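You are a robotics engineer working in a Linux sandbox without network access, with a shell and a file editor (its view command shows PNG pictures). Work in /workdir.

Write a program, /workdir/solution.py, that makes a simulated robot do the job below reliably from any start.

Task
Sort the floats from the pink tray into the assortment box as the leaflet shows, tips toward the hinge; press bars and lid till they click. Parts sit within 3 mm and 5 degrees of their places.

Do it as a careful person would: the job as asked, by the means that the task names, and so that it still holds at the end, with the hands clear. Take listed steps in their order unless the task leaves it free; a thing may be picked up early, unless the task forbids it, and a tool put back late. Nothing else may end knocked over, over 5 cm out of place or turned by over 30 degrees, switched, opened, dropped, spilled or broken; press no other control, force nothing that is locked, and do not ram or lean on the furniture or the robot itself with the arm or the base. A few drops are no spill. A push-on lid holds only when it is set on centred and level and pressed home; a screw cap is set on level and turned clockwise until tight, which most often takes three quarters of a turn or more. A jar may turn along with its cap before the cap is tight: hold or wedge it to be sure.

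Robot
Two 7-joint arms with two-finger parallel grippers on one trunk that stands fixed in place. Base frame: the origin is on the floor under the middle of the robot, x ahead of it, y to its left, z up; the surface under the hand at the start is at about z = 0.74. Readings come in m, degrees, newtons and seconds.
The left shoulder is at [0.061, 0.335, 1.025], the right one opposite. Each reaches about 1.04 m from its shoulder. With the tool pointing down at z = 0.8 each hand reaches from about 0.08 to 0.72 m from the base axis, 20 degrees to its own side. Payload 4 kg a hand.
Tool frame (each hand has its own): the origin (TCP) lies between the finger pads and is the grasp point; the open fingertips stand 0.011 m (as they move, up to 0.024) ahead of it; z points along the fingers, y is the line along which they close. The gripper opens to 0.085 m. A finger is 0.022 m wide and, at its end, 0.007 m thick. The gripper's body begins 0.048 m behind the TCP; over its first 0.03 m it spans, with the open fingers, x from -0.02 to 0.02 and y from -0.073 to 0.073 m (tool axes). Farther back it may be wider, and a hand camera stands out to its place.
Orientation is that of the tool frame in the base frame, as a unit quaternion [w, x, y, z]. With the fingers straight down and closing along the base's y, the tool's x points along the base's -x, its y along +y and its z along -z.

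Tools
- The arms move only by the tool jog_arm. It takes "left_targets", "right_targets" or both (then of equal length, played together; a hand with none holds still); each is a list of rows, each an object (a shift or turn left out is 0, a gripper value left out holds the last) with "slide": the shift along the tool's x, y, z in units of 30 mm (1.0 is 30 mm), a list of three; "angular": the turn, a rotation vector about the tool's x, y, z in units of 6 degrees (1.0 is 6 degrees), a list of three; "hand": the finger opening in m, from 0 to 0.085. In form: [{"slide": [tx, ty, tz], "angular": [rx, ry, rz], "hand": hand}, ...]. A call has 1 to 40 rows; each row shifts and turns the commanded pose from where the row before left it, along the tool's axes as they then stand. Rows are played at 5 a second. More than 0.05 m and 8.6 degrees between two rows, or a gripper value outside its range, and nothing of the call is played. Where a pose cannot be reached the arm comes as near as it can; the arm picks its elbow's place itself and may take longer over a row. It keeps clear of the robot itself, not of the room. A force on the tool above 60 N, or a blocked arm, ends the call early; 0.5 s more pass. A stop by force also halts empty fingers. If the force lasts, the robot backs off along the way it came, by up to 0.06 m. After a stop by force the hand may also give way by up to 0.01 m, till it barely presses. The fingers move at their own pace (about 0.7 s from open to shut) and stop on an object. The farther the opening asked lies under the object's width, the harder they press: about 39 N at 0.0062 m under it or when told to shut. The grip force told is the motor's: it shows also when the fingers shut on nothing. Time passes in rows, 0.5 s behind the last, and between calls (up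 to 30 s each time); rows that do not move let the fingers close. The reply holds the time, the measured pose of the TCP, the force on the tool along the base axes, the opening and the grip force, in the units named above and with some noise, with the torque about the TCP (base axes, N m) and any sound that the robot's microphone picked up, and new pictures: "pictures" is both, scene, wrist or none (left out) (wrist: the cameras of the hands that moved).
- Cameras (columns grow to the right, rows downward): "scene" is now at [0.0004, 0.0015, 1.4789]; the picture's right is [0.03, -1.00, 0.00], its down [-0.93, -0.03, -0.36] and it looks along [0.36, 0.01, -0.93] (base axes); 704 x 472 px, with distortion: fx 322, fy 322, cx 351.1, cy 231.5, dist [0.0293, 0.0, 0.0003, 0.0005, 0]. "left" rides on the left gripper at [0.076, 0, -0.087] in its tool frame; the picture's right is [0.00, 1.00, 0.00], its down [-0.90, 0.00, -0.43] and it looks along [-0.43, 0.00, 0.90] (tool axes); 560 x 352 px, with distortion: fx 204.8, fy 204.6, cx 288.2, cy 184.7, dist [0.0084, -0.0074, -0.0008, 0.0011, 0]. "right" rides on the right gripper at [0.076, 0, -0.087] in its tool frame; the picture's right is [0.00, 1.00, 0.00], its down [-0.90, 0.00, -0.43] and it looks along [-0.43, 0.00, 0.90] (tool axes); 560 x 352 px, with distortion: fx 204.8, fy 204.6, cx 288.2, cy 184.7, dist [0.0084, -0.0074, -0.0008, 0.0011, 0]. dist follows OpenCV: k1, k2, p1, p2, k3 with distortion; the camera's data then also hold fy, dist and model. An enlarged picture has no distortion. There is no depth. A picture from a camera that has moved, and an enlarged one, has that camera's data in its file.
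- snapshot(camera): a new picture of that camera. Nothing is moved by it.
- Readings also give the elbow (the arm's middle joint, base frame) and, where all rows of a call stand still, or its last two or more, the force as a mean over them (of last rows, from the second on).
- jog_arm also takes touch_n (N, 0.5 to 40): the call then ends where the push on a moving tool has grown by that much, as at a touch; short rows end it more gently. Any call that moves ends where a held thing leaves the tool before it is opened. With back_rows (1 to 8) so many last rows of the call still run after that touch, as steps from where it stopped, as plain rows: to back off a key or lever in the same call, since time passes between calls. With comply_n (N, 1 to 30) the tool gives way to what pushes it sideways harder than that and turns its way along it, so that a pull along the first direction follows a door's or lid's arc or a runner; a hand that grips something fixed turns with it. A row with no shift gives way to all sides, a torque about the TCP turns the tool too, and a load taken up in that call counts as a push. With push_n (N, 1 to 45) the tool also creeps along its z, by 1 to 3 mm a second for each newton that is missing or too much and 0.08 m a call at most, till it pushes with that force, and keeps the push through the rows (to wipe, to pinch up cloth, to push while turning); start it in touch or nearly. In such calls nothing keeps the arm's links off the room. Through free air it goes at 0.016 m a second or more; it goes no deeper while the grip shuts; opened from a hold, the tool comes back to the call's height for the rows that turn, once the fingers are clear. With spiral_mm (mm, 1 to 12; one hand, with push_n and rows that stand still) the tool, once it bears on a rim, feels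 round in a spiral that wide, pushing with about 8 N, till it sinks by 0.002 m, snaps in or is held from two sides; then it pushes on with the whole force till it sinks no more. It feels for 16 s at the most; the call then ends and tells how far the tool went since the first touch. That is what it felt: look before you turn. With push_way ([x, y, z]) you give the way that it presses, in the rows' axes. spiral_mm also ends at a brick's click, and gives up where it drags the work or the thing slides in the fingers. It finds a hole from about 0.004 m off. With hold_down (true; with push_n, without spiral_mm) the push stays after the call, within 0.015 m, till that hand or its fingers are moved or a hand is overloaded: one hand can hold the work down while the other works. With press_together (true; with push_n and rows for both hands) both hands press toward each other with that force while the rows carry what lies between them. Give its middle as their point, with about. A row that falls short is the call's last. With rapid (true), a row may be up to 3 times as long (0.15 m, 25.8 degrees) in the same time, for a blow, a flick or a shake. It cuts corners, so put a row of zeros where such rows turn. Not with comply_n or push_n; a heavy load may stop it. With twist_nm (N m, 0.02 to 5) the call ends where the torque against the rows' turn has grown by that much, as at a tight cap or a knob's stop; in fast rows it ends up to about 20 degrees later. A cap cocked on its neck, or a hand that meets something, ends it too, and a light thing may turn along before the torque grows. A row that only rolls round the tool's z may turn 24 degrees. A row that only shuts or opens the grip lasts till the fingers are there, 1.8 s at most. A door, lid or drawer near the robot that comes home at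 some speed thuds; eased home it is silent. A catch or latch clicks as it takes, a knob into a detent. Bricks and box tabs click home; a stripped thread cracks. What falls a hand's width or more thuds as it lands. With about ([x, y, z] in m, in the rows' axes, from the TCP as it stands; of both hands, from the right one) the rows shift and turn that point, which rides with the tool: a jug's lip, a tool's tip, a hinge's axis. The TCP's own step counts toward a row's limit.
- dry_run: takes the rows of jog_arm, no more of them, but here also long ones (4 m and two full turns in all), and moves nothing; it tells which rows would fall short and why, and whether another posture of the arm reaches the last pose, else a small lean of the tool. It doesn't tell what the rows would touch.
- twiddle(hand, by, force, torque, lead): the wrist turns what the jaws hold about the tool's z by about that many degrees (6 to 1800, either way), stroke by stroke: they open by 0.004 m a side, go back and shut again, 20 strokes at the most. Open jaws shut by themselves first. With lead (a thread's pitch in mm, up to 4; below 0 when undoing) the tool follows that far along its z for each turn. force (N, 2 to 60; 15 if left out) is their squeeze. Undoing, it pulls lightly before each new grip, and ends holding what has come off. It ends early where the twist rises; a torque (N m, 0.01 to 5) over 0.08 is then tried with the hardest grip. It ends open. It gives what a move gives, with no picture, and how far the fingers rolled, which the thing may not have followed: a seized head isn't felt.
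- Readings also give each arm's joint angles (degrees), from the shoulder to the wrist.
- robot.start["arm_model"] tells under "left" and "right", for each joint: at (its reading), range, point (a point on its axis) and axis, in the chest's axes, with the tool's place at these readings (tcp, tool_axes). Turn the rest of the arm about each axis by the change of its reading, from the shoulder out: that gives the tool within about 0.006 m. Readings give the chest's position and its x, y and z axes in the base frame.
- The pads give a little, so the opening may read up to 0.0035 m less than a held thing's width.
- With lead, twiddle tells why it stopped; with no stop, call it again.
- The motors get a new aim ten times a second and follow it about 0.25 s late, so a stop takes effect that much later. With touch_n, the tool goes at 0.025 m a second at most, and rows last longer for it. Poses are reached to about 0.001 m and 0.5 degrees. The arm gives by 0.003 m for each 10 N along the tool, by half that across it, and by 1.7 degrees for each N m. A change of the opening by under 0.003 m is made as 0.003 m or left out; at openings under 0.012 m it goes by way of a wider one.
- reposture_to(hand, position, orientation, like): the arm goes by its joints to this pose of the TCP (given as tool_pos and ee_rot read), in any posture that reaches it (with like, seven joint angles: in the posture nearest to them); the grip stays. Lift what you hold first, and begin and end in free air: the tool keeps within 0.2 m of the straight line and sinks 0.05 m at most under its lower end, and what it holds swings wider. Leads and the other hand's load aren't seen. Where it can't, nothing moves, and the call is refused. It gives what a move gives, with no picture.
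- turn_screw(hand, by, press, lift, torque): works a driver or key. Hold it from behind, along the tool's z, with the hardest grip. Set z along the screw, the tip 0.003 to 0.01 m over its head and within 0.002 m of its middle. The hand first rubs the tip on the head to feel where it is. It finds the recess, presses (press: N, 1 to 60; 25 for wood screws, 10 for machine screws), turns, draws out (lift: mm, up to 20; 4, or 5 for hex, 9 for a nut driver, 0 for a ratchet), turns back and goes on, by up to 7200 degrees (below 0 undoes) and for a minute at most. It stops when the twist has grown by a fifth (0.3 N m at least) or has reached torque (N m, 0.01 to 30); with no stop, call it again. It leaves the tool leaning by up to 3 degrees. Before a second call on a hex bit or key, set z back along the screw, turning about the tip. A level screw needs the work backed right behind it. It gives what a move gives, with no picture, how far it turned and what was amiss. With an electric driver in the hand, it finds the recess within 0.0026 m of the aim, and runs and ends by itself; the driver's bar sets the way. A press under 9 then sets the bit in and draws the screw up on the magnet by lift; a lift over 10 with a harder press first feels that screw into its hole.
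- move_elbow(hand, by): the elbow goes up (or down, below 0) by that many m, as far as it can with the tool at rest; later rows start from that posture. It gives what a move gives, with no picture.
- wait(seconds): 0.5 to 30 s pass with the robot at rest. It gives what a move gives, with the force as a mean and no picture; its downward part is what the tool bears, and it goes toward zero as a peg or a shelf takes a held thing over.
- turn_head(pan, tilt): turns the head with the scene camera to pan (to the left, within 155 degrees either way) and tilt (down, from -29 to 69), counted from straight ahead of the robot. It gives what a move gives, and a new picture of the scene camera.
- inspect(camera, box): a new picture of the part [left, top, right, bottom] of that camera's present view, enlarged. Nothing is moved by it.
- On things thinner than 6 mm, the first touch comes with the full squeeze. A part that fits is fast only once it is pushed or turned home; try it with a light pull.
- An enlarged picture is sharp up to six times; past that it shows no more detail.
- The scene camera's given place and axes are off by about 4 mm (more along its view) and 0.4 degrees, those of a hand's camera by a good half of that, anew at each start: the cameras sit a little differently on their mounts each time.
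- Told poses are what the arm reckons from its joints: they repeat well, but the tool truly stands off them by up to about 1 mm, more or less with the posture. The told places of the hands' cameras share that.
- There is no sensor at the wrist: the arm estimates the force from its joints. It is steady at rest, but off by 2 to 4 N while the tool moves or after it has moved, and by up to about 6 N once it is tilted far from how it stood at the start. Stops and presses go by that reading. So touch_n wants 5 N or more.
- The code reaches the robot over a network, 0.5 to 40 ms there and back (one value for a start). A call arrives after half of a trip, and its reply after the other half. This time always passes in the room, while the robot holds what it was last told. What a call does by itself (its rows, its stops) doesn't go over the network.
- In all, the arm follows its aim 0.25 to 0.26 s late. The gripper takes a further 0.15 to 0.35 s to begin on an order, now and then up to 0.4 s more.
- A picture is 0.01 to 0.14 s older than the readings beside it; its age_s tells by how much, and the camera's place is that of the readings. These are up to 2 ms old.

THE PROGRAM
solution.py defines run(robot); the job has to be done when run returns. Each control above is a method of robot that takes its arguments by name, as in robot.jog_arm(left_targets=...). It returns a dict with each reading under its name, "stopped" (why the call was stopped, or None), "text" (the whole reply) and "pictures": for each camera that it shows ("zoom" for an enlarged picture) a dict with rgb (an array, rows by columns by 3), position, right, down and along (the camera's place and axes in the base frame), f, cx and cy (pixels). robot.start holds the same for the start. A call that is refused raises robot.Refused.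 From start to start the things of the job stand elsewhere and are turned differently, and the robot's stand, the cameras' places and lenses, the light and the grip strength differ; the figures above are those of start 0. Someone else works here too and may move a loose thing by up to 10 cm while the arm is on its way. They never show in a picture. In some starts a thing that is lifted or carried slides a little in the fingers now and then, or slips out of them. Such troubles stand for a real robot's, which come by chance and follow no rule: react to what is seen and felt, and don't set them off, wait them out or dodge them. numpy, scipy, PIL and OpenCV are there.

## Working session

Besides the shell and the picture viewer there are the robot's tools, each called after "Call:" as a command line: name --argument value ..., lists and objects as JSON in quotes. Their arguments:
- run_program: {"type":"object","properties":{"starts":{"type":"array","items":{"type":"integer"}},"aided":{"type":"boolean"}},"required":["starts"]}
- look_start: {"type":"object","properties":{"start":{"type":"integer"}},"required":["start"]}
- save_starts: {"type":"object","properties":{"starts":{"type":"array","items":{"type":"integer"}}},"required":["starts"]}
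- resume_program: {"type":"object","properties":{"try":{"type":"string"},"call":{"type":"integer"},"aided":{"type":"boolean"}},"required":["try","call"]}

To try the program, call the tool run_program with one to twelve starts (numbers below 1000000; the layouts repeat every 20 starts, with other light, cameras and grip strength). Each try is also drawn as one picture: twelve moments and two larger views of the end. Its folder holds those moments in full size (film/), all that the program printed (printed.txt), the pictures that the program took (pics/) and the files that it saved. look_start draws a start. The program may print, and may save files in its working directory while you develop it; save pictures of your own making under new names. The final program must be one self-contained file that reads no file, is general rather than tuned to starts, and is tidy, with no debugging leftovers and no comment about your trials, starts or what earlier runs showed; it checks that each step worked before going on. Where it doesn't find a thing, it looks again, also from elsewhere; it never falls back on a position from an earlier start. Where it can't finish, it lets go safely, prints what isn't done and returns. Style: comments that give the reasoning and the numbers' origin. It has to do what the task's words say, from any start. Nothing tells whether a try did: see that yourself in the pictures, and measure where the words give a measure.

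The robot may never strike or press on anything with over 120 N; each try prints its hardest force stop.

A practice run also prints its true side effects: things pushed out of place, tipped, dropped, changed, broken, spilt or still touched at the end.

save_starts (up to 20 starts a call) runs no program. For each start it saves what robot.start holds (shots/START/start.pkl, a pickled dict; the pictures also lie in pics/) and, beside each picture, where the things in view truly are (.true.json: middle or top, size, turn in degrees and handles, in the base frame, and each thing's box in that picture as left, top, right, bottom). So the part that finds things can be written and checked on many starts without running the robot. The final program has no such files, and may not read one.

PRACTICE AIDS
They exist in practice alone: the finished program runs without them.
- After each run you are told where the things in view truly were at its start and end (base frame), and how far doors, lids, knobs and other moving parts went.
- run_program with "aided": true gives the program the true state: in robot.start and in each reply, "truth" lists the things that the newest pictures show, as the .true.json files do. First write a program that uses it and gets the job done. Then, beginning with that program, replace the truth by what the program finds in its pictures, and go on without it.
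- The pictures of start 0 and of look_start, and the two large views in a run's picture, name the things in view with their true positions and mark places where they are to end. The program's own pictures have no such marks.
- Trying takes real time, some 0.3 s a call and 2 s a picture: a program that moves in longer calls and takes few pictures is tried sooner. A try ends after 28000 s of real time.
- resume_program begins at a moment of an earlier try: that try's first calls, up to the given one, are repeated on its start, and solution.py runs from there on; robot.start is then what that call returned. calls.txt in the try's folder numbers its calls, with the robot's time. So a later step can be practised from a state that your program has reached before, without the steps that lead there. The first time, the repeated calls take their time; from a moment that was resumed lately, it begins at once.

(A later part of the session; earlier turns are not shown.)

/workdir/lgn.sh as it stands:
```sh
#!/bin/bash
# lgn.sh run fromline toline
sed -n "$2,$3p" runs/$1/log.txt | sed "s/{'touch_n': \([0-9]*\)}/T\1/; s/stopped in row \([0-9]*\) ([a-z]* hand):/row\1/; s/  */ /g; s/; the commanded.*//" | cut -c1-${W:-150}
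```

Call:
run_program --starts '[1,4,5,6,8,9,12,13,16,17,23,30]' --aided true

```text
start 1: the program ran to its end; ended at 1552 s after 1005 calls; force stops 0; side effects: none; picture: runs/023_start1/film.png
truly, at the start (base frame, m): assortment box middle [0.488, 0.04, 0.757], turned -82.0 degrees; big wooden float middle [0.623, 0.232, 0.751], turned -7.0 degrees; big wooden float middle [0.623, 0.343, 0.751], turned 13.0 degrees; big wooden float middle [0.451, 0.232, 0.751], turned -169.0 degrees; big pink float middle [0.623, 0.288, 0.75], turned 170.0 degrees; big pink float middle [0.623, 0.397, 0.75], turned -7.0 degrees; big pink float middle [0.451, 0.288, 0.75], turned 7.0 degrees; big lime float middle [0.538, 0.397, 0.751], turned 177.0 degrees; big lime float middle [0.452, 0.342, 0.751], turned 178.0 degrees; big lime float middle [0.45, 0.398, 0.751], turned -16.0 degrees; big orange float middle [0.535, 0.343, 0.753], turned -3.0 degrees; big orange float middle [0.535, 0.233, 0.753], turned -13.0 degrees; big orange float middle [0.535, 0.287, 0.753], turned 14.0 degrees; long divider middle [0.518, -0.147, 0.761], turned 1.0 degrees; short divider middle [0.519, -0.187, 0.761], turned 1.0 degrees; keeper bar middle [0.454, -0.248, 0.754], turned 1.0 degrees
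truly, at the end (base frame, m): assortment box middle [0.568, -0.078, 0.773], turned -164.0 degrees; big wooden float middle [0.665, -0.099, 0.755], turned -84.0 degrees; big wooden float middle [0.637, -0.107, 0.758], turned -73.0 degrees; big wooden float middle [0.607, -0.115, 0.763], turned -71.0 degrees; big pink float middle [0.557, -0.138, 0.769], turned -67.0 degrees; big pink float middle [0.528, -0.146, 0.773], turned -69.0 degrees; big pink float middle [0.497, -0.155, 0.777], turned -71.0 degrees; big lime float middle [0.645, -0.029, 0.754], turned -84.0 degrees; big lime float middle [0.611, -0.058, 0.759], turned 19.0 degrees; big lime float middle [0.617, -0.037, 0.758], turned -73.0 degrees; big orange float middle [0.542, -0.076, 0.771], turned 23.0 degrees; big orange float middle [0.723, -0.241, 0.749], turned 78.0 degrees; big orange float middle [0.678, -0.128, 0.757], turned -154.0 degrees; long divider middle [0.569, -0.079, 0.772], turned -164.0 degrees; short divider middle [0.569, -0.079, 0.772], turned -74.0 degrees; keeper bar middle [0.617, -0.038, 0.771], turned -164.0 degrees
Trying again: the long divider is not between the fingers.
Trying again: the left arm was stopped: stopped in row 25 (right hand): the held thing left the tool; the commanded pose is now the measured one.
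Trying again: the keeper bar is not between the fingers.
Trying again: the box is nowhere to be seen.
Trying again: the box is nowhere to be seen.
Trying again: the box is nowhere to be seen.
Trying again: the box is nowhere to be seen.
Trying again: the box is nowhere to be seen.
Trying again: the box is nowhere to be seen.
Giving up: a step keeps failing.
Not done: keeper bar, lid

start 4: the program ran to its end; ended at 1061 s after 623 calls; force stops 0; side effects: none; picture: runs/023_start4/film.png
truly, at the start (base frame, m): assortment box middle [0.483, 0.02, 0.757], turned -94.0 degrees; big wooden float middle [0.623, 0.232, 0.751], turned -7.0 degrees; big wooden float middle [0.623, 0.343, 0.751], turned 13.0 degrees; big wooden float middle [0.451, 0.232, 0.751], turned -169.0 degrees; big pink float middle [0.623, 0.288, 0.75], turned 170.0 degrees; big pink float middle [0.623, 0.397, 0.75], turned -7.0 degrees; big pink float middle [0.451, 0.288, 0.75], turned 7.0 degrees; big lime float middle [0.538, 0.397, 0.751], turned 177.0 degrees; big lime float middle [0.452, 0.342, 0.751], turned 178.0 degrees; big lime float middle [0.45, 0.398, 0.751], turned -16.0 degrees; big orange float middle [0.546, 0.341, 0.753], turned -26.0 degrees; big orange float middle [0.535, 0.233, 0.753], turned -13.0 degrees; big orange float middle [0.535, 0.287, 0.753], turned 14.0 degrees; long divider middle [0.522, -0.145, 0.761], turned 0.0 degrees; short divider middle [0.522, -0.185, 0.761], turned 0.0 degrees; keeper bar middle [0.424, -0.3, 0.754], turned -94.0 degrees
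truly, at the end (base frame, m): assortment box middle [0.507, 0.013, 0.757], turned -114.0 degrees; big wooden float middle [0.552, 0.021, 0.75], turned -21.0 degrees; big wooden float middle [0.557, 0.037, 0.755], turned -7.0 degrees; big wooden float middle [0.547, 0.34, 0.751], turned -25.0 degrees; big pink float middle [0.531, -0.027, 0.749], turned -23.0 degrees; big pink float middle [0.518, -0.055, 0.749], turned -23.0 degrees; big pink float middle [0.507, -0.085, 0.749], turned -24.0 degrees; big lime float middle [0.481, 0.053, 0.75], turned -34.0 degrees; big lime float middle [0.471, 0.042, 0.753], turned -7.0 degrees; big lime float middle [0.528, 0.085, 0.75], turned 52.0 degrees; big orange float middle [0.445, -0.022, 0.752], turned -24.0 degrees; big orange float middle [0.457, 0.004, 0.752], turned -23.0 degrees; big orange float middle [0.431, -0.053, 0.752], turned -19.0 degrees; long divider middle [0.507, 0.012, 0.756], turned -114.0 degrees; short divider middle [0.508, 0.013, 0.756], turned -24.0 degrees; keeper bar middle [0.588, 0.041, 0.763], turned 66.0 degrees
Trying again: the keeper bar is not between the fingers.
Trying again: the wooden float does not go down into its place.
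Trying again: the left arm was stopped: stopped in row 1 (left hand): the held thing left the tool; the commanded pose is now the measured one.
Trying again: the left arm was stopped: stopped in row 5 (left hand): the held thing left the tool; the commanded pose is now the measured one.
Trying again: the wooden float is not between the fingers.
Trying again: the wooden float is not between the fingers.
Trying again: the wooden float is not between the fingers.
Trying again: the wooden float is not between the fingers.
Giving up: a step keeps failing.
Not done: wooden float, wooden float, wooden float, lime float, lime float, lime float, keeper bar, keeper bar, keeper bar, lid

start 5: the program ran to its end; ended at 1198 s after 686 calls; force stops 0; side effects: none; picture: runs/023_start5/film.png
truly, at the start (base frame, m): assortment box middle [0.433, 0.043, 0.757], turned -91.0 degrees; big wooden float middle [0.572, 0.233, 0.751], turned -5.0 degrees; big wooden float middle [0.569, 0.343, 0.751], turned 14.0 degrees; big wooden float middle [0.399, 0.228, 0.751], turned -168.0 degrees; big pink float middle [0.57, 0.288, 0.75], turned 172.0 degrees; big pink float middle [0.568, 0.398, 0.75], turned -5.0 degrees; big pink float middle [0.399, 0.284, 0.75], turned 8.0 degrees; big lime float middle [0.482, 0.396, 0.751], turned 179.0 degrees; big lime float middle [0.398, 0.339, 0.751], turned 179.0 degrees; big lime float middle [0.395, 0.394, 0.751], turned -14.0 degrees; big orange float middle [0.481, 0.341, 0.753], turned -2.0 degrees; big orange float middle [0.484, 0.231, 0.753], turned -11.0 degrees; big orange float middle [0.483, 0.285, 0.753], turned 16.0 degrees; long divider middle [0.472, -0.145, 0.761], turned 0.0 degrees; short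 divider middle [0.472, -0.185, 0.761], turned 0.0 degrees; keeper bar middle [0.528, -0.423, 0.746], turned -1.0 degrees
truly, at the end (base frame, m): assortment box middle [0.438, 0.05, 0.757], turned -91.0 degrees; big wooden float middle [0.478, 0.076, 0.75], turned 2.0 degrees; big wooden float middle [0.479, 0.138, 0.75], turned 0.0 degrees; big wooden float middle [0.478, 0.108, 0.75], turned 0.0 degrees; big pink float middle [0.475, 0.022, 0.749], turned -1.0 degrees; big pink float middle [0.476, -0.009, 0.749], turned 0.0 degrees; big pink float middle [0.475, -0.04, 0.749], turned 0.0 degrees; big lime float middle [0.396, 0.108, 0.75], turned 1.0 degrees; big lime float middle [0.395, 0.077, 0.75], turned -1.0 degrees; big lime float middle [0.395, 0.14, 0.75], turned 0.0 degrees; big orange float middle [0.396, -0.007, 0.752], turned 1.0 degrees; big orange float middle [0.397, 0.024, 0.752], turned -5.0 degrees; big orange float middle [0.397, -0.04, 0.752], turned 0.0 degrees; long divider middle [0.439, 0.05, 0.756], turned 90.0 degrees; short divider middle [0.439, 0.05, 0.756], turned 0.0 degrees; keeper bar middle [0.414, 0.109, 0.763], turned 89.0 degrees
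Trying again: the orange float is not between the fingers.
Trying again: the orange float is not between the fingers.
Trying again: the orange float is not between the fingers.
Trying again: the keeper bar is no longer where it was.
Trying again: the keeper bar is no longer where it was.
Trying again: the keeper bar is no longer where it was.
Trying again: the keeper bar is no longer where it was.
The box is filled and shut.

start 6: the program ran to its end; ended at 984 s after 600 calls; force stops 0; side effects: none; picture: runs/023_start6/film.png
truly, at the start (base frame, m): assortment box middle [0.439, 0.011, 0.757], turned -7.0 degrees; big wooden float middle [0.517, 0.226, 0.751], turned -12.0 degrees; big wooden float middle [0.527, 0.335, 0.751], turned 7.0 degrees; big wooden float middle [0.344, 0.243, 0.751], turned -175.0 degrees; big pink float middle [0.521, 0.281, 0.75], turned 165.0 degrees; big pink float middle [0.533, 0.39, 0.75], turned -12.0 degrees; big pink float middle [0.351, 0.297, 0.75], turned 1.0 degrees; big lime float middle [0.447, 0.398, 0.751], turned 172.0 degrees; big lime float middle [0.356, 0.352, 0.751], turned 172.0 degrees; big lime float middle [0.36, 0.407, 0.751], turned -21.0 degrees; big orange float middle [0.439, 0.344, 0.753], turned -9.0 degrees; big orange float middle [0.429, 0.235, 0.753], turned -19.0 degrees; big orange float middle [0.452, 0.282, 0.753], turned -48.0 degrees; long divider middle [0.422, -0.145, 0.761], turned 0.0 degrees; short divider middle [0.422, -0.185, 0.761], turned 0.0 degrees; keeper bar middle [0.519, -0.433, 0.746], turned -32.0 degrees
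truly, at the end (base frame, m): assortment box middle [0.442, 0.022, 0.757], turned -7.0 degrees; big wooden float middle [0.388, 0.074, 0.75], turned 85.0 degrees; big wooden float middle [0.358, 0.078, 0.75], turned 80.0 degrees; big wooden float middle [0.419, 0.071, 0.75], turned 83.0 degrees; big pink float middle [0.473, 0.057, 0.749], turned 82.0 degrees; big pink float middle [0.506, 0.059, 0.749], turned 83.0 degrees; big pink float middle [0.537, 0.057, 0.749], turned 84.0 degrees; big lime float middle [0.38, -0.002, 0.75], turned 81.0 degrees; big lime float middle [0.41, -0.001, 0.75], turned 86.0 degrees; big lime float middle [0.348, -0.008, 0.75], turned 83.0 degrees; big orange float middle [0.495, -0.028, 0.752], turned 83.0 degrees; big orange float middle [0.527, -0.023, 0.752], turned 86.0 degrees; big orange float middle [0.463, -0.023, 0.752], turned 87.0 degrees; long divider middle [0.442, 0.022, 0.756], turned 173.0 degrees; short divider middle [0.442, 0.023, 0.756], turned 83.0 degrees; keeper bar middle [0.519, -0.433, 0.746], turned -32.0 degrees
Trying again: the wooden float is not between the fingers.
Trying again: the wooden float is not between the fingers.
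Trying again: the wooden float is not between the fingers.
Trying again: the wooden float is not between the fingers.
Trying again: the wooden float is not between the fingers.
Trying again: the wooden float is not between the fingers.
Giving up: a step keeps failing.
Not done: wooden float, wooden float, wooden float, lime float, lime float, lime float, keeper bar, keeper bar, keeper bar, lid

start 8: the program ran to its end; ended at 924 s after 540 calls; force stops 0; side effects: none; picture: runs/023_start8/film.png
truly, at the start (base frame, m): assortment box middle [0.419, -0.03, 0.757], turned -91.0 degrees; big wooden float middle [0.563, 0.177, 0.751], turned -10.0 degrees; big wooden float middle [0.569, 0.287, 0.751], turned 9.0 degrees; big wooden float middle [0.39, 0.187, 0.751], turned -172.0 degrees; big pink float middle [0.565, 0.232, 0.75], turned 167.0 degrees; big pink float middle [0.572, 0.342, 0.75], turned -10.0 degrees; big pink float middle [0.394, 0.242, 0.75], turned 4.0 degrees; big lime float middle [0.487, 0.347, 0.751], turned 174.0 degrees; big lime float middle [0.398, 0.297, 0.751], turned 174.0 degrees; big lime float middle [0.399, 0.352, 0.751], turned -19.0 degrees; big orange float middle [0.481, 0.292, 0.753], turned -6.0 degrees; big orange float middle [0.475, 0.183, 0.753], turned -16.0 degrees; big orange float middle [0.481, 0.246, 0.753], turned -136.0 degrees; long divider middle [0.472, -0.195, 0.761], turned 0.0 degrees; short divider middle [0.472, -0.235, 0.761], turned 0.0 degrees; keeper bar middle [0.348, -0.262, 0.754], turned -84.0 degrees
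truly, at the end (base frame, m): assortment box middle [0.425, -0.026, 0.757], turned -91.0 degrees; big wooden float middle [0.465, 0.031, 0.75], turned -1.0 degrees; big wooden float middle [0.465, 0.063, 0.75], turned -1.0 degrees; big wooden float middle [0.464, 0.0, 0.75], turned -1.0 degrees; big pink float middle [0.463, -0.053, 0.749], turned -1.0 degrees; big pink float middle [0.462, -0.085, 0.749], turned -1.0 degrees; big pink float middle [0.462, -0.117, 0.749], turned 0.0 degrees; big lime float middle [0.382, 0.032, 0.75], turned -1.0 degrees; big lime float middle [0.381, 0.002, 0.75], turned -1.0 degrees; big lime float middle [0.383, 0.065, 0.75], turned -1.0 degrees; big orange float middle [0.383, -0.052, 0.752], turned 1.0 degrees; big orange float middle [0.382, -0.083, 0.752], turned 0.0 degrees; big orange float middle [0.381, -0.114, 0.752], turned 2.0 degrees; long divider middle [0.425, -0.026, 0.756], turned -91.0 degrees; short divider middle [0.426, -0.026, 0.756], turned -1.0 degrees; keeper bar middle [0.401, 0.033, 0.763], turned 89.0 degrees
The box is filled and shut.

start 9: the program ran to its end; ended at 988 s after 582 calls; force stops 0; side effects: none; picture: runs/023_start9/film.png
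truly, at the start (base frame, m): assortment box middle [0.477, 0.037, 0.757], turned -87.0 degrees; big wooden float middle [0.614, 0.231, 0.751], turned -8.0 degrees; big wooden float middle [0.616, 0.341, 0.751], turned 12.0 degrees; big wooden float middle [0.441, 0.234, 0.751], turned -170.0 degrees; big pink float middle [0.614, 0.286, 0.75], turned 169.0 degrees; big pink float middle [0.617, 0.396, 0.75], turned -8.0 degrees; big pink float middle [0.443, 0.289, 0.75], turned 6.0 degrees; big lime float middle [0.531, 0.397, 0.751], turned 176.0 degrees; big lime float middle [0.444, 0.344, 0.751], turned 177.0 degrees; big lime float middle [0.444, 0.399, 0.751], turned -17.0 degrees; big orange float middle [0.528, 0.342, 0.753], turned -4.0 degrees; big orange float middle [0.526, 0.233, 0.753], turned -14.0 degrees; big orange float middle [0.527, 0.287, 0.753], turned 13.0 degrees; long divider middle [0.521, -0.14, 0.761], turned 0.0 degrees; short divider middle [0.521, -0.18, 0.761], turned 0.0 degrees; keeper bar middle [0.493, -0.371, 0.746], turned 108.0 degrees
truly, at the end (base frame, m): assortment box middle [0.485, 0.039, 0.757], turned -88.0 degrees; big wooden float middle [0.523, 0.067, 0.75], turned 3.0 degrees; big wooden float middle [0.521, 0.129, 0.75], turned 3.0 degrees; big wooden float middle [0.522, 0.099, 0.75], turned 3.0 degrees; big pink float middle [0.524, 0.012, 0.749], turned 2.0 degrees; big pink float middle [0.525, -0.017, 0.749], turned 2.0 degrees; big pink float middle [0.526, -0.048, 0.749], turned 3.0 degrees; big lime float middle [0.439, 0.095, 0.75], turned 2.0 degrees; big lime float middle [0.441, 0.065, 0.75], turned 2.0 degrees; big lime float middle [0.437, 0.127, 0.75], turned 3.0 degrees; big orange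 float middle [0.444, 0.01, 0.752], turned 1.0 degrees; big orange float middle [0.446, -0.052, 0.752], turned 4.0 degrees; big orange float middle [0.445, -0.02, 0.752], turned 5.0 degrees; long divider middle [0.485, 0.039, 0.756], turned 92.0 degrees; short divider middle [0.485, 0.039, 0.756], turned 2.0 degrees; keeper bar middle [0.457, 0.096, 0.763], turned -88.0 degrees
The box is filled and shut.

start 12: the program ran to its end; ended at 997 s after 611 calls; force stops 0; side effects: none; picture: runs/023_start12/film.png
truly, at the start (base frame, m): assortment box middle [0.453, -0.001, 0.757], turned -88.0 degrees; big wooden float middle [0.573, 0.183, 0.751], turned -7.0 degrees; big wooden float middle [0.573, 0.293, 0.751], turned 13.0 degrees; big wooden float middle [0.4, 0.183, 0.751], turned -169.0 degrees; big pink float middle [0.573, 0.238, 0.75], turned 170.0 degrees; big pink float middle [0.573, 0.348, 0.75], turned -7.0 degrees; big pink float middle [0.401, 0.238, 0.75], turned 7.0 degrees; big lime float middle [0.488, 0.348, 0.751], turned 177.0 degrees; big lime float middle [0.402, 0.293, 0.751], turned 178.0 degrees; big lime float middle [0.4, 0.348, 0.751], turned -16.0 degrees; big orange float middle [0.485, 0.293, 0.753], turned -3.0 degrees; big orange float middle [0.485, 0.183, 0.753], turned -13.0 degrees; big orange float middle [0.485, 0.237, 0.753], turned 14.0 degrees; long divider middle [0.472, -0.195, 0.761], turned 0.0 degrees; short divider middle [0.472, -0.235, 0.761], turned 0.0 degrees; keeper bar middle [0.459, -0.415, 0.746], turned -163.0 degrees
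truly, at the end (base frame, m): assortment box middle [0.454, -0.002, 0.757], turned -87.0 degrees; big wooden float middle [0.492, 0.028, 0.75], turned 3.0 degrees; big wooden float middle [0.488, 0.09, 0.75], turned 2.0 degrees; big wooden float middle [0.49, 0.059, 0.75], turned 4.0 degrees; big pink float middle [0.494, -0.028, 0.749], turned 3.0 degrees; big pink float middle [0.497, -0.09, 0.749], turned 4.0 degrees; big pink float middle [0.496, -0.058, 0.749], turned 3.0 degrees; big lime float middle [0.406, 0.053, 0.75], turned 3.0 degrees; big lime float middle [0.41, 0.023, 0.75], turned 3.0 degrees; big lime float middle [0.405, 0.086, 0.75], turned 4.0 degrees; big orange float middle [0.413, -0.032, 0.752], turned 6.0 degrees; big orange float middle [0.414, -0.063, 0.752], turned 8.0 degrees; big orange float middle [0.417, -0.094, 0.752], turned 8.0 degrees; long divider middle [0.454, -0.002, 0.756], turned -87.0 degrees; short divider middle [0.455, -0.001, 0.756], turned 3.0 degrees; keeper bar middle [0.512, 0.06, 0.763], turned 93.0 degrees
The box is filled and shut.

start 13: the program ran to its end; ended at 784 s after 465 calls; force stops 0; side effects: none; picture: runs/023_start13/film.png
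truly, at the start (base frame, m): assortment box middle [0.485, 0.049, 0.757], turned -2.0 degrees; big wooden float middle [0.623, 0.233, 0.751], turned -7.0 degrees; big wooden float middle [0.623, 0.343, 0.751], turned 13.0 degrees; big wooden float middle [0.45, 0.233, 0.751], turned -169.0 degrees; big pink float middle [0.623, 0.288, 0.75], turned 170.0 degrees; big pink float middle [0.623, 0.398, 0.75], turned -7.0 degrees; big pink float middle [0.451, 0.288, 0.75], turned 7.0 degrees; big lime float middle [0.538, 0.398, 0.751], turned 177.0 degrees; big lime float middle [0.452, 0.343, 0.751], turned 178.0 degrees; big lime float middle [0.45, 0.398, 0.751], turned -16.0 degrees; big orange float middle [0.535, 0.343, 0.753], turned -3.0 degrees; big orange float middle [0.535, 0.233, 0.753], turned -13.0 degrees; big orange float middle [0.507, 0.297, 0.753], turned -82.0 degrees; long divider middle [0.522, -0.145, 0.761], turned 0.0 degrees; short divider middle [0.522, -0.185, 0.761], turned 0.0 degrees; keeper bar middle [0.4, -0.322, 0.754], turned 87.0 degrees
truly, at the end (base frame, m): assortment box middle [0.484, 0.048, 0.757], turned -2.0 degrees; big wooden float middle [0.428, 0.09, 0.75], turned 89.0 degrees; big wooden float middle [0.397, 0.09, 0.75], turned 89.0 degrees; big wooden float middle [0.459, 0.089, 0.75], turned 87.0 degrees; big pink float middle [0.513, 0.085, 0.749], turned 88.0 degrees; big pink float middle [0.544, 0.083, 0.749], turned 88.0 degrees; big pink float middle [0.575, 0.083, 0.749], turned 88.0 degrees; big lime float middle [0.423, 0.008, 0.75], turned 88.0 degrees; big lime float middle [0.455, 0.006, 0.75], turned 89.0 degrees; big lime float middle [0.393, 0.009, 0.75], turned 88.0 degrees; big orange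 float middle [0.535, 0.468, 0.753], turned -5.0 degrees; big orange float middle [0.533, 0.358, 0.753], turned -15.0 degrees; big orange float middle [0.509, 0.009, 0.752], turned 81.0 degrees; long divider middle [0.484, 0.049, 0.756], turned -2.0 degrees; short divider middle [0.484, 0.049, 0.756], turned 88.0 degrees; keeper bar middle [0.4, -0.322, 0.754], turned 86.0 degrees
Trying again: the orange float is not between the fingers.
Trying again: the orange float is not between the fingers.
Trying again: the orange float is not between the fingers.
Trying again: the orange float is not between the fingers.
Trying again: the orange float is not between the fingers.
Trying again: the orange float is not between the fingers.
Trying again: the orange float is not between the fingers.
Giving up: a step keeps failing.
Not done: orange float, orange float, orange float, keeper bar, keeper bar, keeper bar, keeper bar, lid

start 16: the program ran to its end; ended at 1149 s after 626 calls; force stops 0; side effects: none; picture: runs/023_start16/film.png
truly, at the start (base frame, m): assortment box middle [0.43, 0.029, 0.757], turned -83.0 degrees; big wooden float middle [0.573, 0.232, 0.751], turned -7.0 degrees; big wooden float middle [0.573, 0.343, 0.751], turned 13.0 degrees; big wooden float middle [0.401, 0.232, 0.751], turned -169.0 degrees; big pink float middle [0.573, 0.288, 0.75], turned 170.0 degrees; big pink float middle [0.573, 0.397, 0.75], turned -7.0 degrees; big pink float middle [0.401, 0.288, 0.75], turned 7.0 degrees; big lime float middle [0.488, 0.397, 0.751], turned 177.0 degrees; big lime float middle [0.402, 0.342, 0.751], turned 178.0 degrees; big lime float middle [0.4, 0.398, 0.751], turned -16.0 degrees; big orange float middle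 [0.501, 0.339, 0.753], turned -106.0 degrees; big orange float middle [0.485, 0.233, 0.753], turned -13.0 degrees; big orange float middle [0.485, 0.287, 0.753], turned 14.0 degrees; long divider middle [0.472, -0.145, 0.761], turned 0.0 degrees; short divider middle [0.472, -0.185, 0.761], turned 0.0 degrees; keeper bar middle [0.449, -0.35, 0.746], turned -169.0 degrees
truly, at the end (base frame, m): assortment box middle [0.431, 0.039, 0.757], turned -85.0 degrees; big wooden float middle [0.469, 0.069, 0.75], turned 6.0 degrees; big wooden float middle [0.462, 0.132, 0.75], turned 6.0 degrees; big wooden float middle [0.465, 0.101, 0.75], turned 5.0 degrees; big pink float middle [0.472, 0.015, 0.749], turned 6.0 degrees; big pink float middle [0.474, -0.017, 0.749], turned 6.0 degrees; big pink float middle [0.477, -0.048, 0.749], turned 6.0 degrees; big lime float middle [0.383, 0.092, 0.75], turned 6.0 degrees; big lime float middle [0.385, 0.061, 0.75], turned 6.0 degrees; big lime float middle [0.38, 0.124, 0.75], turned 7.0 degrees; big orange float middle [0.398, -0.055, 0.752], turned 5.0 degrees; big orange float middle [0.392, 0.008, 0.752], turned 5.0 degrees; big orange float middle [0.394, -0.024, 0.752], turned 6.0 degrees; long divider middle [0.431, 0.039, 0.756], turned 95.0 degrees; short divider middle [0.432, 0.038, 0.756], turned -175.0 degrees; keeper bar middle [0.487, 0.103, 0.763], turned 95.0 degrees
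Trying again: there is no room to take the keeper bar.
Trying again: the keeper bar is no longer where it was.
Trying again: there is no room to take the keeper bar.
Trying again: the keeper bar is no longer where it was.
Trying again: there is no room to take the keeper bar.
Trying again: the keeper bar is no longer where it was.
Trying again: the keeper bar is no longer where it was.
Trying again: the keeper bar is no longer where it was.
Giving up: a step keeps failing.
Not done: keeper bar, lid

start 17: the program ran to its end; ended at 1293 s after 738 calls; force stops 0; side effects: none; picture: runs/023_start17/film.png
truly, at the start (base frame, m): assortment box middle [0.451, 0.044, 0.757], turned -87.0 degrees; big wooden float middle [0.573, 0.233, 0.751], turned -7.0 degrees; big wooden float middle [0.573, 0.343, 0.751], turned 13.0 degrees; big wooden float middle [0.4, 0.233, 0.751], turned -169.0 degrees; big pink float middle [0.573, 0.288, 0.75], turned 170.0 degrees; big pink float middle [0.573, 0.398, 0.75], turned -7.0 degrees; big pink float middle [0.401, 0.288, 0.75], turned 7.0 degrees; big lime float middle [0.488, 0.398, 0.751], turned 177.0 degrees; big lime float middle [0.402, 0.343, 0.751], turned 178.0 degrees; big lime float middle [0.4, 0.398, 0.751], turned -16.0 degrees; big orange float middle [0.485, 0.343, 0.753], turned -3.0 degrees; big orange float middle [0.485, 0.233, 0.753], turned -13.0 degrees; big orange float middle [0.485, 0.287, 0.753], turned 14.0 degrees; long divider middle [0.472, -0.145, 0.761], turned 0.0 degrees; short divider middle [0.472, -0.185, 0.761], turned 0.0 degrees; keeper bar middle [0.377, -0.424, 0.746], turned 83.0 degrees
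truly, at the end (base frame, m): assortment box middle [0.457, 0.05, 0.757], turned -86.0 degrees; big wooden float middle [0.494, 0.079, 0.75], turned 7.0 degrees; big wooden float middle [0.492, 0.109, 0.75], turned 7.0 degrees; big wooden float middle [0.488, 0.14, 0.75], turned 6.0 degrees; big pink float middle [0.496, 0.024, 0.749], turned 4.0 degrees; big pink float middle [0.5, -0.038, 0.749], turned 3.0 degrees; big pink float middle [0.498, -0.007, 0.749], turned 4.0 degrees; big lime float middle [0.41, 0.074, 0.75], turned 7.0 degrees; big lime float middle [0.409, 0.105, 0.75], turned 5.0 degrees; big lime float middle [0.406, 0.136, 0.75], turned 5.0 degrees; big orange float middle [0.419, 0.02, 0.752], turned -2.0 degrees; big orange float middle [0.418, -0.01, 0.752], turned 7.0 degrees; big orange float middle [0.421, -0.042, 0.752], turned 5.0 degrees; long divider middle [0.457, 0.049, 0.756], turned 94.0 degrees; short divider middle [0.457, 0.049, 0.756], turned 4.0 degrees; keeper bar middle [0.435, -0.01, 0.763], turned 94.0 degrees
Trying again: the orange float is not between the fingers.
Trying again: the orange float is not between the fingers.
Trying again: no loose orange float is to be seen.
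The box is filled and shut.

start 23: the program ran to its end; ended at 1074 s after 614 calls; force stops 0; side effects: none; picture: runs/023_start23/film.png
truly, at the start (base frame, m): assortment box middle [0.392, 0.093, 0.757], turned -86.0 degrees; big wooden float middle [0.523, 0.282, 0.751], turned -7.0 degrees; big wooden float middle [0.523, 0.393, 0.751], turned 13.0 degrees; big wooden float middle [0.351, 0.282, 0.751], turned -169.0 degrees; big pink float middle [0.523, 0.338, 0.75], turned 170.0 degrees; big pink float middle [0.523, 0.447, 0.75], turned -7.0 degrees; big pink float middle [0.351, 0.338, 0.75], turned 7.0 degrees; big lime float middle [0.438, 0.447, 0.751], turned 177.0 degrees; big lime float middle [0.352, 0.392, 0.751], turned 178.0 degrees; big lime float middle [0.35, 0.448, 0.751], turned -16.0 degrees; big orange float middle [0.435, 0.393, 0.753], turned -3.0 degrees; big orange float middle [0.435, 0.283, 0.753], turned -13.0 degrees; big orange float middle [0.435, 0.337, 0.753], turned 14.0 degrees; long divider middle [0.422, -0.095, 0.761], turned 0.0 degrees; short divider middle [0.422, -0.135, 0.761], turned 0.0 degrees; keeper bar middle [0.357, -0.195, 0.754], turned 0.0 degrees
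truly, at the end (base frame, m): assortment box middle [0.395, 0.098, 0.757], turned -86.0 degrees; big wooden float middle [0.43, 0.159, 0.75], turned 4.0 degrees; big wooden float middle [0.427, 0.189, 0.75], turned 4.0 degrees; big wooden float middle [0.432, 0.127, 0.75], turned 5.0 degrees; big pink float middle [0.434, 0.072, 0.749], turned 4.0 degrees; big pink float middle [0.437, 0.042, 0.749], turned 4.0 degrees; big pink float middle [0.439, 0.011, 0.749], turned 4.0 degrees; big lime float middle [0.347, 0.154, 0.75], turned 5.0 degrees; big lime float middle [0.35, 0.122, 0.75], turned 4.0 degrees; big lime float middle [0.344, 0.184, 0.75], turned 6.0 degrees; big orange float middle [0.355, 0.069, 0.752], turned 6.0 degrees; big orange float middle [0.358, 0.038, 0.752], turned 2.0 degrees; big orange float middle [0.359, 0.007, 0.752], turned 5.0 degrees; long divider middle [0.395, 0.098, 0.756], turned 94.0 degrees; short divider middle [0.395, 0.098, 0.756], turned 4.0 degrees; keeper bar middle [0.453, 0.161, 0.763], turned -86.0 degrees
Trying again: the keeper bar is no longer where it was.
Trying again: the keeper bar is no longer where it was.
Trying again: the keeper bar is no longer where it was.
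Trying again: the keeper bar is no longer where it was.
Trying again: the keeper bar is no longer where it was.
Trying again: the keeper bar is no longer where it was.
Trying again: the keeper bar is no longer where it was.
Trying again: the keeper bar is no longer where it was.
Giving up: a step keeps failing.
Not done: keeper bar, lid

start 30: the program ran to its end; ended at 1014 s after 582 calls; force stops 0; side effects: none; picture: runs/023_start30/film.png
truly, at the start (base frame, m): assortment box middle [0.456, 0.007, 0.757], turned -5.0 degrees; big wooden float middle [0.558, 0.181, 0.751], turned -9.0 degrees; big wooden float middle [0.562, 0.291, 0.751], turned 10.0 degrees; big wooden float middle [0.385, 0.188, 0.751], turned -171.0 degrees; big pink float middle [0.559, 0.236, 0.75], turned 168.0 degrees; big pink float middle [0.564, 0.346, 0.75], turned -9.0 degrees; big pink float middle [0.388, 0.243, 0.75], turned 5.0 degrees; big lime float middle [0.478, 0.349, 0.751], turned 175.0 degrees; big lime float middle [0.39, 0.298, 0.751], turned 176.0 degrees; big lime float middle [0.391, 0.353, 0.751], turned -18.0 degrees; big orange float middle [0.474, 0.295, 0.753], turned -5.0 degrees; big orange float middle [0.47, 0.185, 0.753], turned -15.0 degrees; big orange float middle [0.472, 0.239, 0.753], turned 12.0 degrees; long divider middle [0.472, -0.195, 0.761], turned 0.0 degrees; short divider middle [0.472, -0.235, 0.761], turned 0.0 degrees; keeper bar middle [0.463, -0.489, 0.746], turned 170.0 degrees
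truly, at the end (base frame, m): assortment box middle [0.464, 0.01, 0.757], turned -6.0 degrees; big wooden float middle [0.409, 0.054, 0.75], turned 86.0 degrees; big wooden float middle [0.378, 0.057, 0.75], turned 85.0 degrees; big wooden float middle [0.44, 0.052, 0.75], turned 84.0 degrees; big pink float middle [0.494, 0.045, 0.749], turned 84.0 degrees; big pink float middle [0.525, 0.041, 0.749], turned 84.0 degrees; big pink float middle [0.556, 0.038, 0.749], turned 85.0 degrees; big lime float middle [0.37, -0.025, 0.75], turned 83.0 degrees; big lime float middle [0.432, -0.031, 0.75], turned 85.0 degrees; big lime float middle [0.401, -0.029, 0.75], turned 83.0 degrees; big orange float middle [0.486, -0.036, 0.752], turned 86.0 degrees; big orange float middle [0.55, -0.041, 0.752], turned 84.0 degrees; big orange float middle [0.517, -0.038, 0.752], turned 87.0 degrees; long divider middle [0.463, 0.011, 0.756], turned 175.0 degrees; short divider middle [0.463, 0.01, 0.756], turned 84.0 degrees; keeper bar middle [0.528, 0.066, 0.763], turned 174.0 degrees
The box is filled and shut.
```

```bash
cd /workdir && python3 sm.py 023; grep -n "== install\|Trying" runs/023_start13/log.txt | tail -20
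```

```text
023_start1 0DROP! 0s 1:t4 2D 3 4 5 6 7 8 9 10 11 12 11 12 13 11 12 11 13 14 9 10 15 13 16 17HsDROP!{slid 11.9 p-0.4} 17H!{slid 4.3 p-0.1} 17s! 17s! 17s! 17s! 17s! 17s!
023_start12 0 1:t4 2D 3 4 5 6 7 8 9 10 11 12 13 13 11[box3mm,0.2] 14[box2mm,-0.2] 15 16 17 clo retD
023_start13 0 1 2D 3 4 5 6 7 8 9 10 11{slid 3.4 p-0.2} 11! 11! 11! 11! 11! 11! 11!
023_start16 0 1 2D 3 4 5 6 7 8 9 10 11 12 13 13 12 14 15 16P 16 17! 17! 17! 17! 17! 17! 17! 17!
023_start17 0 1:t3 2D 3 4 5[box2mm,0.0] 6 7 8 9 10 11 12 11! 11! 11 13 12 13 14 9 3 15 16[box3mm,-0.1] 17 11s! 11 clo retD
023_start23 0 1 2D 3 4 5 6 7 8 9 10 11 12 13 13 14[box2mm,-0.1] 15[box3mm,0.1] 16[box3mm,-0.1] 17! 17! 17! 17! 17! 17! 17! 17!
023_start30 0 1 2D 3 4 5 6 7 8 9 10 11 12 11 13 14 15 16 17 clo retD
023_start4 0 1 2 3 4 5 6 7 8 9 10 11 12 13 13 12 14DROP! 14 2:t9[box25mm,-21.2]Ps! 2[box2mm,-0.8]DROP! 2DROP! 2! 2! 2! 2DROP!
023_start5 0 1:t5 2 3 4 5 6 7 8 9 10 11 12 11 13 12 11! 11! 11! 11 14 15! 15 16 17s! 17! 17! 17 clo ret
023_start6 0 1 2D 3 4 5 6 7 8 9 10 11 12 12 13 14[box12mm,0.8] 2! 2! 2! 2! 2{slid -2.1 p-0.2} 2! 2!
023_start8 0 1:t4 2 3 4 5 6 7 8 9 10 11 12 13 14 15 16 17 clo ret
023_start9 0 1:t3 2D 3 4 5 6 7 8 9 10 11 12 13 14 15 16 17 clo retD
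304:== install 6 pink float #180 real 472
344:== install 7 pink float #208 real 536
386:== install 8 lime float #236 real 602
435:== install 9 lime float #270 real 665
479:== install 10 lime float #299 real 714
527:== install 11 orange float #330 real 768
583:== install 11 orange float #357 real 828
630:Trying again: the orange float is not between the fingers.
631:== install 11 orange float #372 real 870
673:Trying again: the orange float is not between the fingers.
674:== install 11 orange float #387 real 908
722:Trying again: the orange float is not between the fingers.
723:== install 11 orange float #402 real 951
764:Trying again: the orange float is not between the fingers.
765:== install 11 orange float #417 real 990
809:Trying again: the orange float is not between the fingers.
810:== install 11 orange float #432 real 1024
852:Trying again: the orange float is not between the fingers.
853:== install 11 orange float #447 real 1061
901:Trying again: the orange float is not between the fingers.
```

```bash
cd /workdir && ./lgn.sh 023_start13 527 631
```

```text
== install 11 orange float #330 real 768
 jog#331 l 3 t553 [427.3 102. 951.4] y-91 w17.2 g0 F [-0.1 0.8 -1.7] j [ 15 24 -22 50] 
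 jog#332 l 17 t557 [497.5 427.8 882.1] y6 w17.2 g0 F [ 0.7 0.5 -0.3] j [-9 29 5 10] 
 view v063_peer
 seen + orange float (498.7 428.7 751.9|-5.1 -5.7 -84.3) 0.92 err [-1.3 -0.3 -1.1] 1
 seen + orange float (533.9 468.3 751.9|0.3 -7.0 -5.1) 0.72 err [-1.1 0.3 -1.1] -0
 seen - pink float (527.4 360.6 749.2|0.0 0.0 171.3) 0.52 err [ 14.4 274.6 0.2] 83
 grasp ('(-0.0 -0.0 20.3|-0.0 -173.0 -0.0)', 29, True, 0.0)
 jog#334 l 15 t562 [497.2 431.8 807.8] y96 w29.3 g0 F [0.1 0.7 0.8] j [ 5 38 27 -60] 
 jog#335 l 2 t563 [497.3 431.7 807.9] y96 w29.3 g0 F [0.2 0.6 0.8] j [ 5 38 27 -60] 
 jog#336 l 2 t564 [498.1 430.7 806.8] y96 w29.3 g0 F [-0.2 1.4 -0.1] j [ 5 38 27 -60] 
 view v064_pick
 fit pick orange float (499.0 428.9 752.7|-5.1 -5.7 -84.6) 0.95 d (-0.0 0.3 0.8|0.0 -0.0 -0.3) err [-1. -0.1 -0.3] 0
 fit pick orange float (499.0 429.0 752.8|-5.2 -5.7 -84.5) 0.98 d (-0.1 0.0 0.0|-0.0 0.0 0.1) err [-1. 0. -0.2] 0
 jog#338 l 12 T6 t567 [498.1 430.9 773.4] y96 w29.3 g0 F [0.8 1.8 0.3] j [ 3 42 24 -58] 
 jog#339 l 1 t568 [498.1 430.9 773.4] y96 w16.8 g19 F [1. 1.8 0.4] j [ 3 42 24 -58] 
 jog#340 l 1 t569 [498.1 430.9 773.4] y96 w16.8 g18 F [0.8 1.8 0.5] j [ 3 42 24 -58] 
 jog#341 l 5 t570 [498.9 431. 808.4] y96 w16.8 g18 F [ 0.3 0.8 -1.8] j [ 5 38 27 -60] 
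 - insert 11 orange float #341 real 789
 jog#342 l 5 t572 [498.2 430.5 953.4] y96 w16.8 g18 F [-1.1 0.6 -1.2] j [ 10 26 33 -68] 
 jog#343 l 32 t579 [509.4 4.1 816.8] y-91 w16.8 g19 F [ 1.5 -0.7 1.2] j [ 28 47 -13 46] 
 jog#344 l 2 t580 [509.7 4. 817.2] y-91 w16.8 g19 F [ 1.5 -0.8 1. ] j [ 28 47 -13 46] 
 jog#345 l 2 t581 [509. 4. 818.] y-91 w16.8 g19 F [ 1.9 -0.1 -1. ] j [ 28 47 -13 46] 
 view v065_insert
 fit_box box (483.2 49.9 742.8|0.0 0.0 -2.4) 1.25 err [ 0.2 0.9 -14.2] -0
 view v066_measure_load
 load (-5.4 -0.1 19.9|-1.2 172.5 -0.2) change (3.4 -0.1 0.2|0.0 -0.2 -0.4)
 jog#348 l 1 t582 [508. -0.3 816.9] y-91 w16.8 g19 F [ 1.7 1.6 -0.1] j [ 28 47 -13 46] 
 jog#349 l 9 T6 t584 [508.3 -0. 783.2] y-91 w16.8 g19 F [0.4 1.5 0.5] j [ 29 50 -12 45] 
 jog#350 l 2 t585 [508.3 -0. 783.3] y-91 w16.8 g19 F [0.5 1.4 0.5] j [ 29 50 -12 45] 
 jog#351 l 2 t586 [508.3 -0. 783.3] y-91 w16.8 g19 F [0.3 1.4 0.4] j [ 29 50 -12 45] 
 jog#352 l 9 T6 t588 [508.7 0.2 773. ] y-91 w16.8 g19 F [-0.1 0.8 3. ] j [ 29 51 -12 45] 
 jog#353 l 1 t590 [508.1 0.3 772.5] y-91 w21.1 g0 F [1. 0.1 2.6] j [ 29 51 -12 45] 
 jog#354 l 5 t592 [508.6 0.5 807.2] y-91 w21.1 g0 F [ 0.5 2.4 -2. ] j [ 28 48 -13 45] 
 - check_box 11 orange float #354 real 821
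 jog#355 l 1 t592 [508.2 1. 812.6] y-91 w21.1 g0 F [-0.8 1.2 -1. ] j [ 28 47 -13 45] 
 jog#356 l 5 t594 [543.2 97.4 871.7] y-92 w21.1 g0 F [ 1.8 1.1 -0.8] j [ 17 41 -14 58] 
 view v067_view_box
 fit_box box (482.0 50.6 742.8|0.0 0.0 -2.4) 3.88 err [ 0. 1.6 -14.2] -0
 chk pink float (0.5 -0.7 0.0|0.0 0.0 0.1) 0.91 true (0.4 -1.2 0.0|0.0 0.0 0.4)
 chk pink float (-0.7 -0.6 0.0|0.0 0.0 -0.5) 0.91 true (-1.3 -1.3 0.0|0.0 0.0 0.4)
 chk pink float (0.5 -0.1 0.0|0.0 0.0 -0.2) 0.93 true (1.0 -0.2 0.0|0.0 0.0 0.4)
 chk orange float (3.5 0.3 0.0|-0.0 0.0 -2.4) 0.90 true (4.1 0.6 -0.1|-0.2 7.0 -2.6)
 seen - pink float (572.9 85.0 749.2|0.0 0.0 87.4) 0.93 err [-0.1 1. 0.2] -1
 seen - pink float (542.4 85.0 749.2|0.0 0.0 87.2) 0.92 err [-0.6 2. 0.2] -1
 seen - pink float (511.6 87.6 749.2|0.0 0.0 87.7) 0.91 err [-0.4 1.6 0.2] -0
 seen + orange float (507.3 10.0 752.0|5.1 -5.8 85.1) 0.90 err [0.3 1. 0. ] 0
 seen - lime float (453.0 8.7 750.1|3.2 -3.0 86.8) 0.90 err [-0. 1.7 0.1] -1
 seen - wooden float (394.5 92.7 750.3|3.2 -3.1 88.8) 0.89 err [-0.5 0.7 0.3] -0
 seen - lime float (421.0 10.1 750.2|2.9 -3.3 86.7) 0.89 err [-0. 1.1 0.2] -1
 seen - lime float (390.3 11.8 750.1|3.2 -3.0 87.1) 0.89 err [0.3 1.8 0.1] -1
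 seen - wooden float (425.4 92.2 750.4|3.2 -3.1 88.3) 0.87 err [-0.6 1.2 0.4] -1
 seen - wooden float (455.8 91.1 750.4|3.2 -3.0 86.0) 0.86 err [-0.2 2.1 0.4] -1
 seen - orange float (538.3 39.4 751.9|0.3 -7.0 6.4) 0.51 err [31.3 30.4 -0.1] -79
 seen - long divider (482.2 50.7 755.9|-0.4 0.0 177.6) 1.00 err [-0.8 0.7 -0.1] -0
 seen - keeper bar* (374.1 18.7 743.3|2.4 1.8 87.5) 0.48 err [-25.9 340.7 -10.7] 2
== install 11 orange float #357 real 828
 - check_box 11 orange float #357 real 828
 jog#358 l 3 t599 [542.3 98.2 871.5] y-92 w21.1 g0 F [ 1.9 0.2 -0.4] j [ 17 41 -14 58] 
 view v068_view_box
 fit_box box (482.0 50.3 742.8|0.0 0.0 -2.3) 3.56 err [ -0. 1.3 -14.2] -0
 chk pink float (0.4 -0.8 0.0|0.0 0.0 -0.1) 0.92 true (0.4 -1.2 0.0|0.0 0.0 0.3)
 chk pink float (-0.8 -0.8 0.0|0.0 0.0 -0.2) 0.93 true (-1.3 -1.3 0.0|0.0 0.0 0.3)
 chk pink float (0.4 -0.3 0.0|0.0 0.0 -0.2) 0.94 true (0.9 -0.2 0.0|0.0 0.0 0.3)
 chk orange float (3.6 0.3 0.0|0.0 -0.0 -2.2) 0.91 true (4.1 0.6 -0.1|-0.2 7.0 -2.6)
 seen - pink float (572.9 84.8 749.2|0.0 0.0 87.5) 0.94 err [-0.1 0.8 0.2] -1
 seen - pink float (542.5 84.8 749.2|0.0 0.0 87.4) 0.93 err [-0.5 1.8 0.2] -1
 seen - pink float (511.6 87.1 749.2|0.0 0.0 87.6) 0.92 err [-0.4 1.1 0.2] -0
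 seen - lime float (453.1 8.3 750.2|2.9 -3.3 86.5) 0.91 err [0.1 1.3 0.2] -1
 seen - lime float (421.1 9.9 750.2|2.9 -3.3 86.8) 0.91 err [0.1 0.9 0.2] -1
 seen - lime float (390.5 11.5 750.2|3.2 -3.0 86.9) 0.91 err [0.5 1.5 0.2] -1
 seen + orange float (507.3 9.8 751.9|5.1 -5.8 85.3) 0.90 err [ 0.3 0.8 -0.1] 0
 seen - wooden float (394.6 92.6 750.3|3.2 -3.1 88.9) 0.89 err [-0.4 0.6 0.3] -0
 seen - wooden float (456.0 90.7 750.4|3.2 -3.0 86.1) 0.88 err [-0. 1.7 0.4] -1
 seen - wooden float (425.5 92.1 750.3|3.2 -3.1 88.3) 0.86 err [-0.5 1.1 0.3] -1
 seen - orange float (541.5 37.1 751.8|-10.7 0.5 -174.6) 0.51 err [34.5 28.1 -0.2] -80
 seen - lime float (437.2 43.4 750.1|-6.2 0.1 -177.2) 0.48 err [16.2 34.4 0.1] -85
 seen - lime float (398.4 93.3 750.0|1.0 -3.9 17.8) 0.43 err [ 8.4 83.3 0. ] -70
 seen - long divider (482.1 50.5 755.9|-0.5 0.0 177.6) 1.00 err [-0.9 0.5 -0.1] -0
 seen - keeper bar* (447.0 101.2 755.0|2.6 6.8 89.1) 0.47 err [ 47. 423.2 1. ] 3
 seen - keeper bar* (494.7 101.9 748.0|2.3 1.6 87.7) 0.55 err [ 94.7 423.9 -6. ] 2
 seen - keeper bar* (525.6 100.6 749.2|-2.4 -2.0 88.0) 0.45 err [125.6 422.6 -4.8] 2
 seen - keeper bar* (472.8 102.4 748.9|12.5 6.9 86.7) 0.55 err [ 72.8 424.4 -5.1] 1
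 jog#360 l 14 t606 [506.9 9.2 881.4] y-4 w21.1 g0 F [ 1.7 2.3 -1.3] j [ 39 41 7 -26] 
 view v069_peer
 seen + orange float (506.6 9.1 751.8|5.7 -5.2 85.2) 0.96 err [-0.4 0.1 -0.2] 0
 seen + pink float (547.7 36.9 749.2|0.0 0.0 169.4) 0.61 err [ 4.7 -46.1 0.2] 81
 seen - pink float (541.2 68.3 749.2|-0.0 -0.0 -92.4) 0.48 err [ -1.8 -14.7 0.2] -0
 seen - pink float (512.0 69.5 749.2|0.0 0.0 -77.9) 0.44 err [ -0. -16.5 0.2] 14
 grasp ('(-0.0 -2.1 20.2|-0.6 -172.8 -9.1)', 22, True, 6.0)
 jog#362 l 15 t612 [513.1 5.5 806.4] y-94 w21.1 g0 F [ 1.4 0.4 -0.9] j [ 25 52 -16 52] 
 view v070_pick
 fit pick orange float (507.3 8.8 753.1|5.5 -5.1 85.4) 0.94 d (-0.1 -0.7 1.3|-0.0 0.2 0.3) err [ 0.3 -0.2 1.1] 1
 fit pick orange float (507.3 9.4 751.7|5.2 -5.6 85.2) 0.98 d (0.6 -0.0 0.0|0.0 -0.0 -0.2) err [ 0.3 0.4 -0.3] 0
 jog#364 l 12 T6 t614 [510.1 6.4 778.4] y-94 w21.1 g0 F [1. 1.9 1.5] j [ 25 54 -16 51] row12 touch 
 jog#365 l 1 t615 [510.2 6.6 780.5] y-94 w21.1 g0 F [ 0.5 0.8 -1. ] j [ 25 54 -16 51] 
 jog#366 l 1 t616 [510.2 6.6 780.4] y-94 w21.1 g0 F [ 0.4 0.7 -1. ] j [ 25 54 -16 51] 
 jog#367 l 6 T6 t617 [510.2 6.3 778.5] y-94 w21.1 g0 F [-0.4 1.5 1.8] j [ 25 54 -16 51] row5 touch 
 jog#368 l 1 t618 [510.2 6.2 778.6] y-94 w21.1 g0 F [-0.4 1.5 1.2] j [ 25 54 -16 51] 
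 jog#369 l 1 t619 [510. 6.4 779.1] y-94 w14.0 g0 F [1. 0.5 1.3] j [ 25 54 -16 51] 
 jog#370 l 1 t620 [510. 6.4 779.1] y-94 w14.0 g0 F [1.2 0.5 1.5] j [ 25 54 -16 51] 
 jog#371 l 1 t621 [509.9 6.4 779. ] y-94 w17.9 g0 F [0.7 0.7 0.4] j [ 25 54 -16 51] 
 jog#372 l 5 t622 [513.9 6. 814.8] y-94 w17.9 g0 F [ 0.6 0.1 -2.3] j [ 25 51 -17 52] 
Trying again: the orange float is not between the fingers.
== install 11 orange float #372 real 870
```

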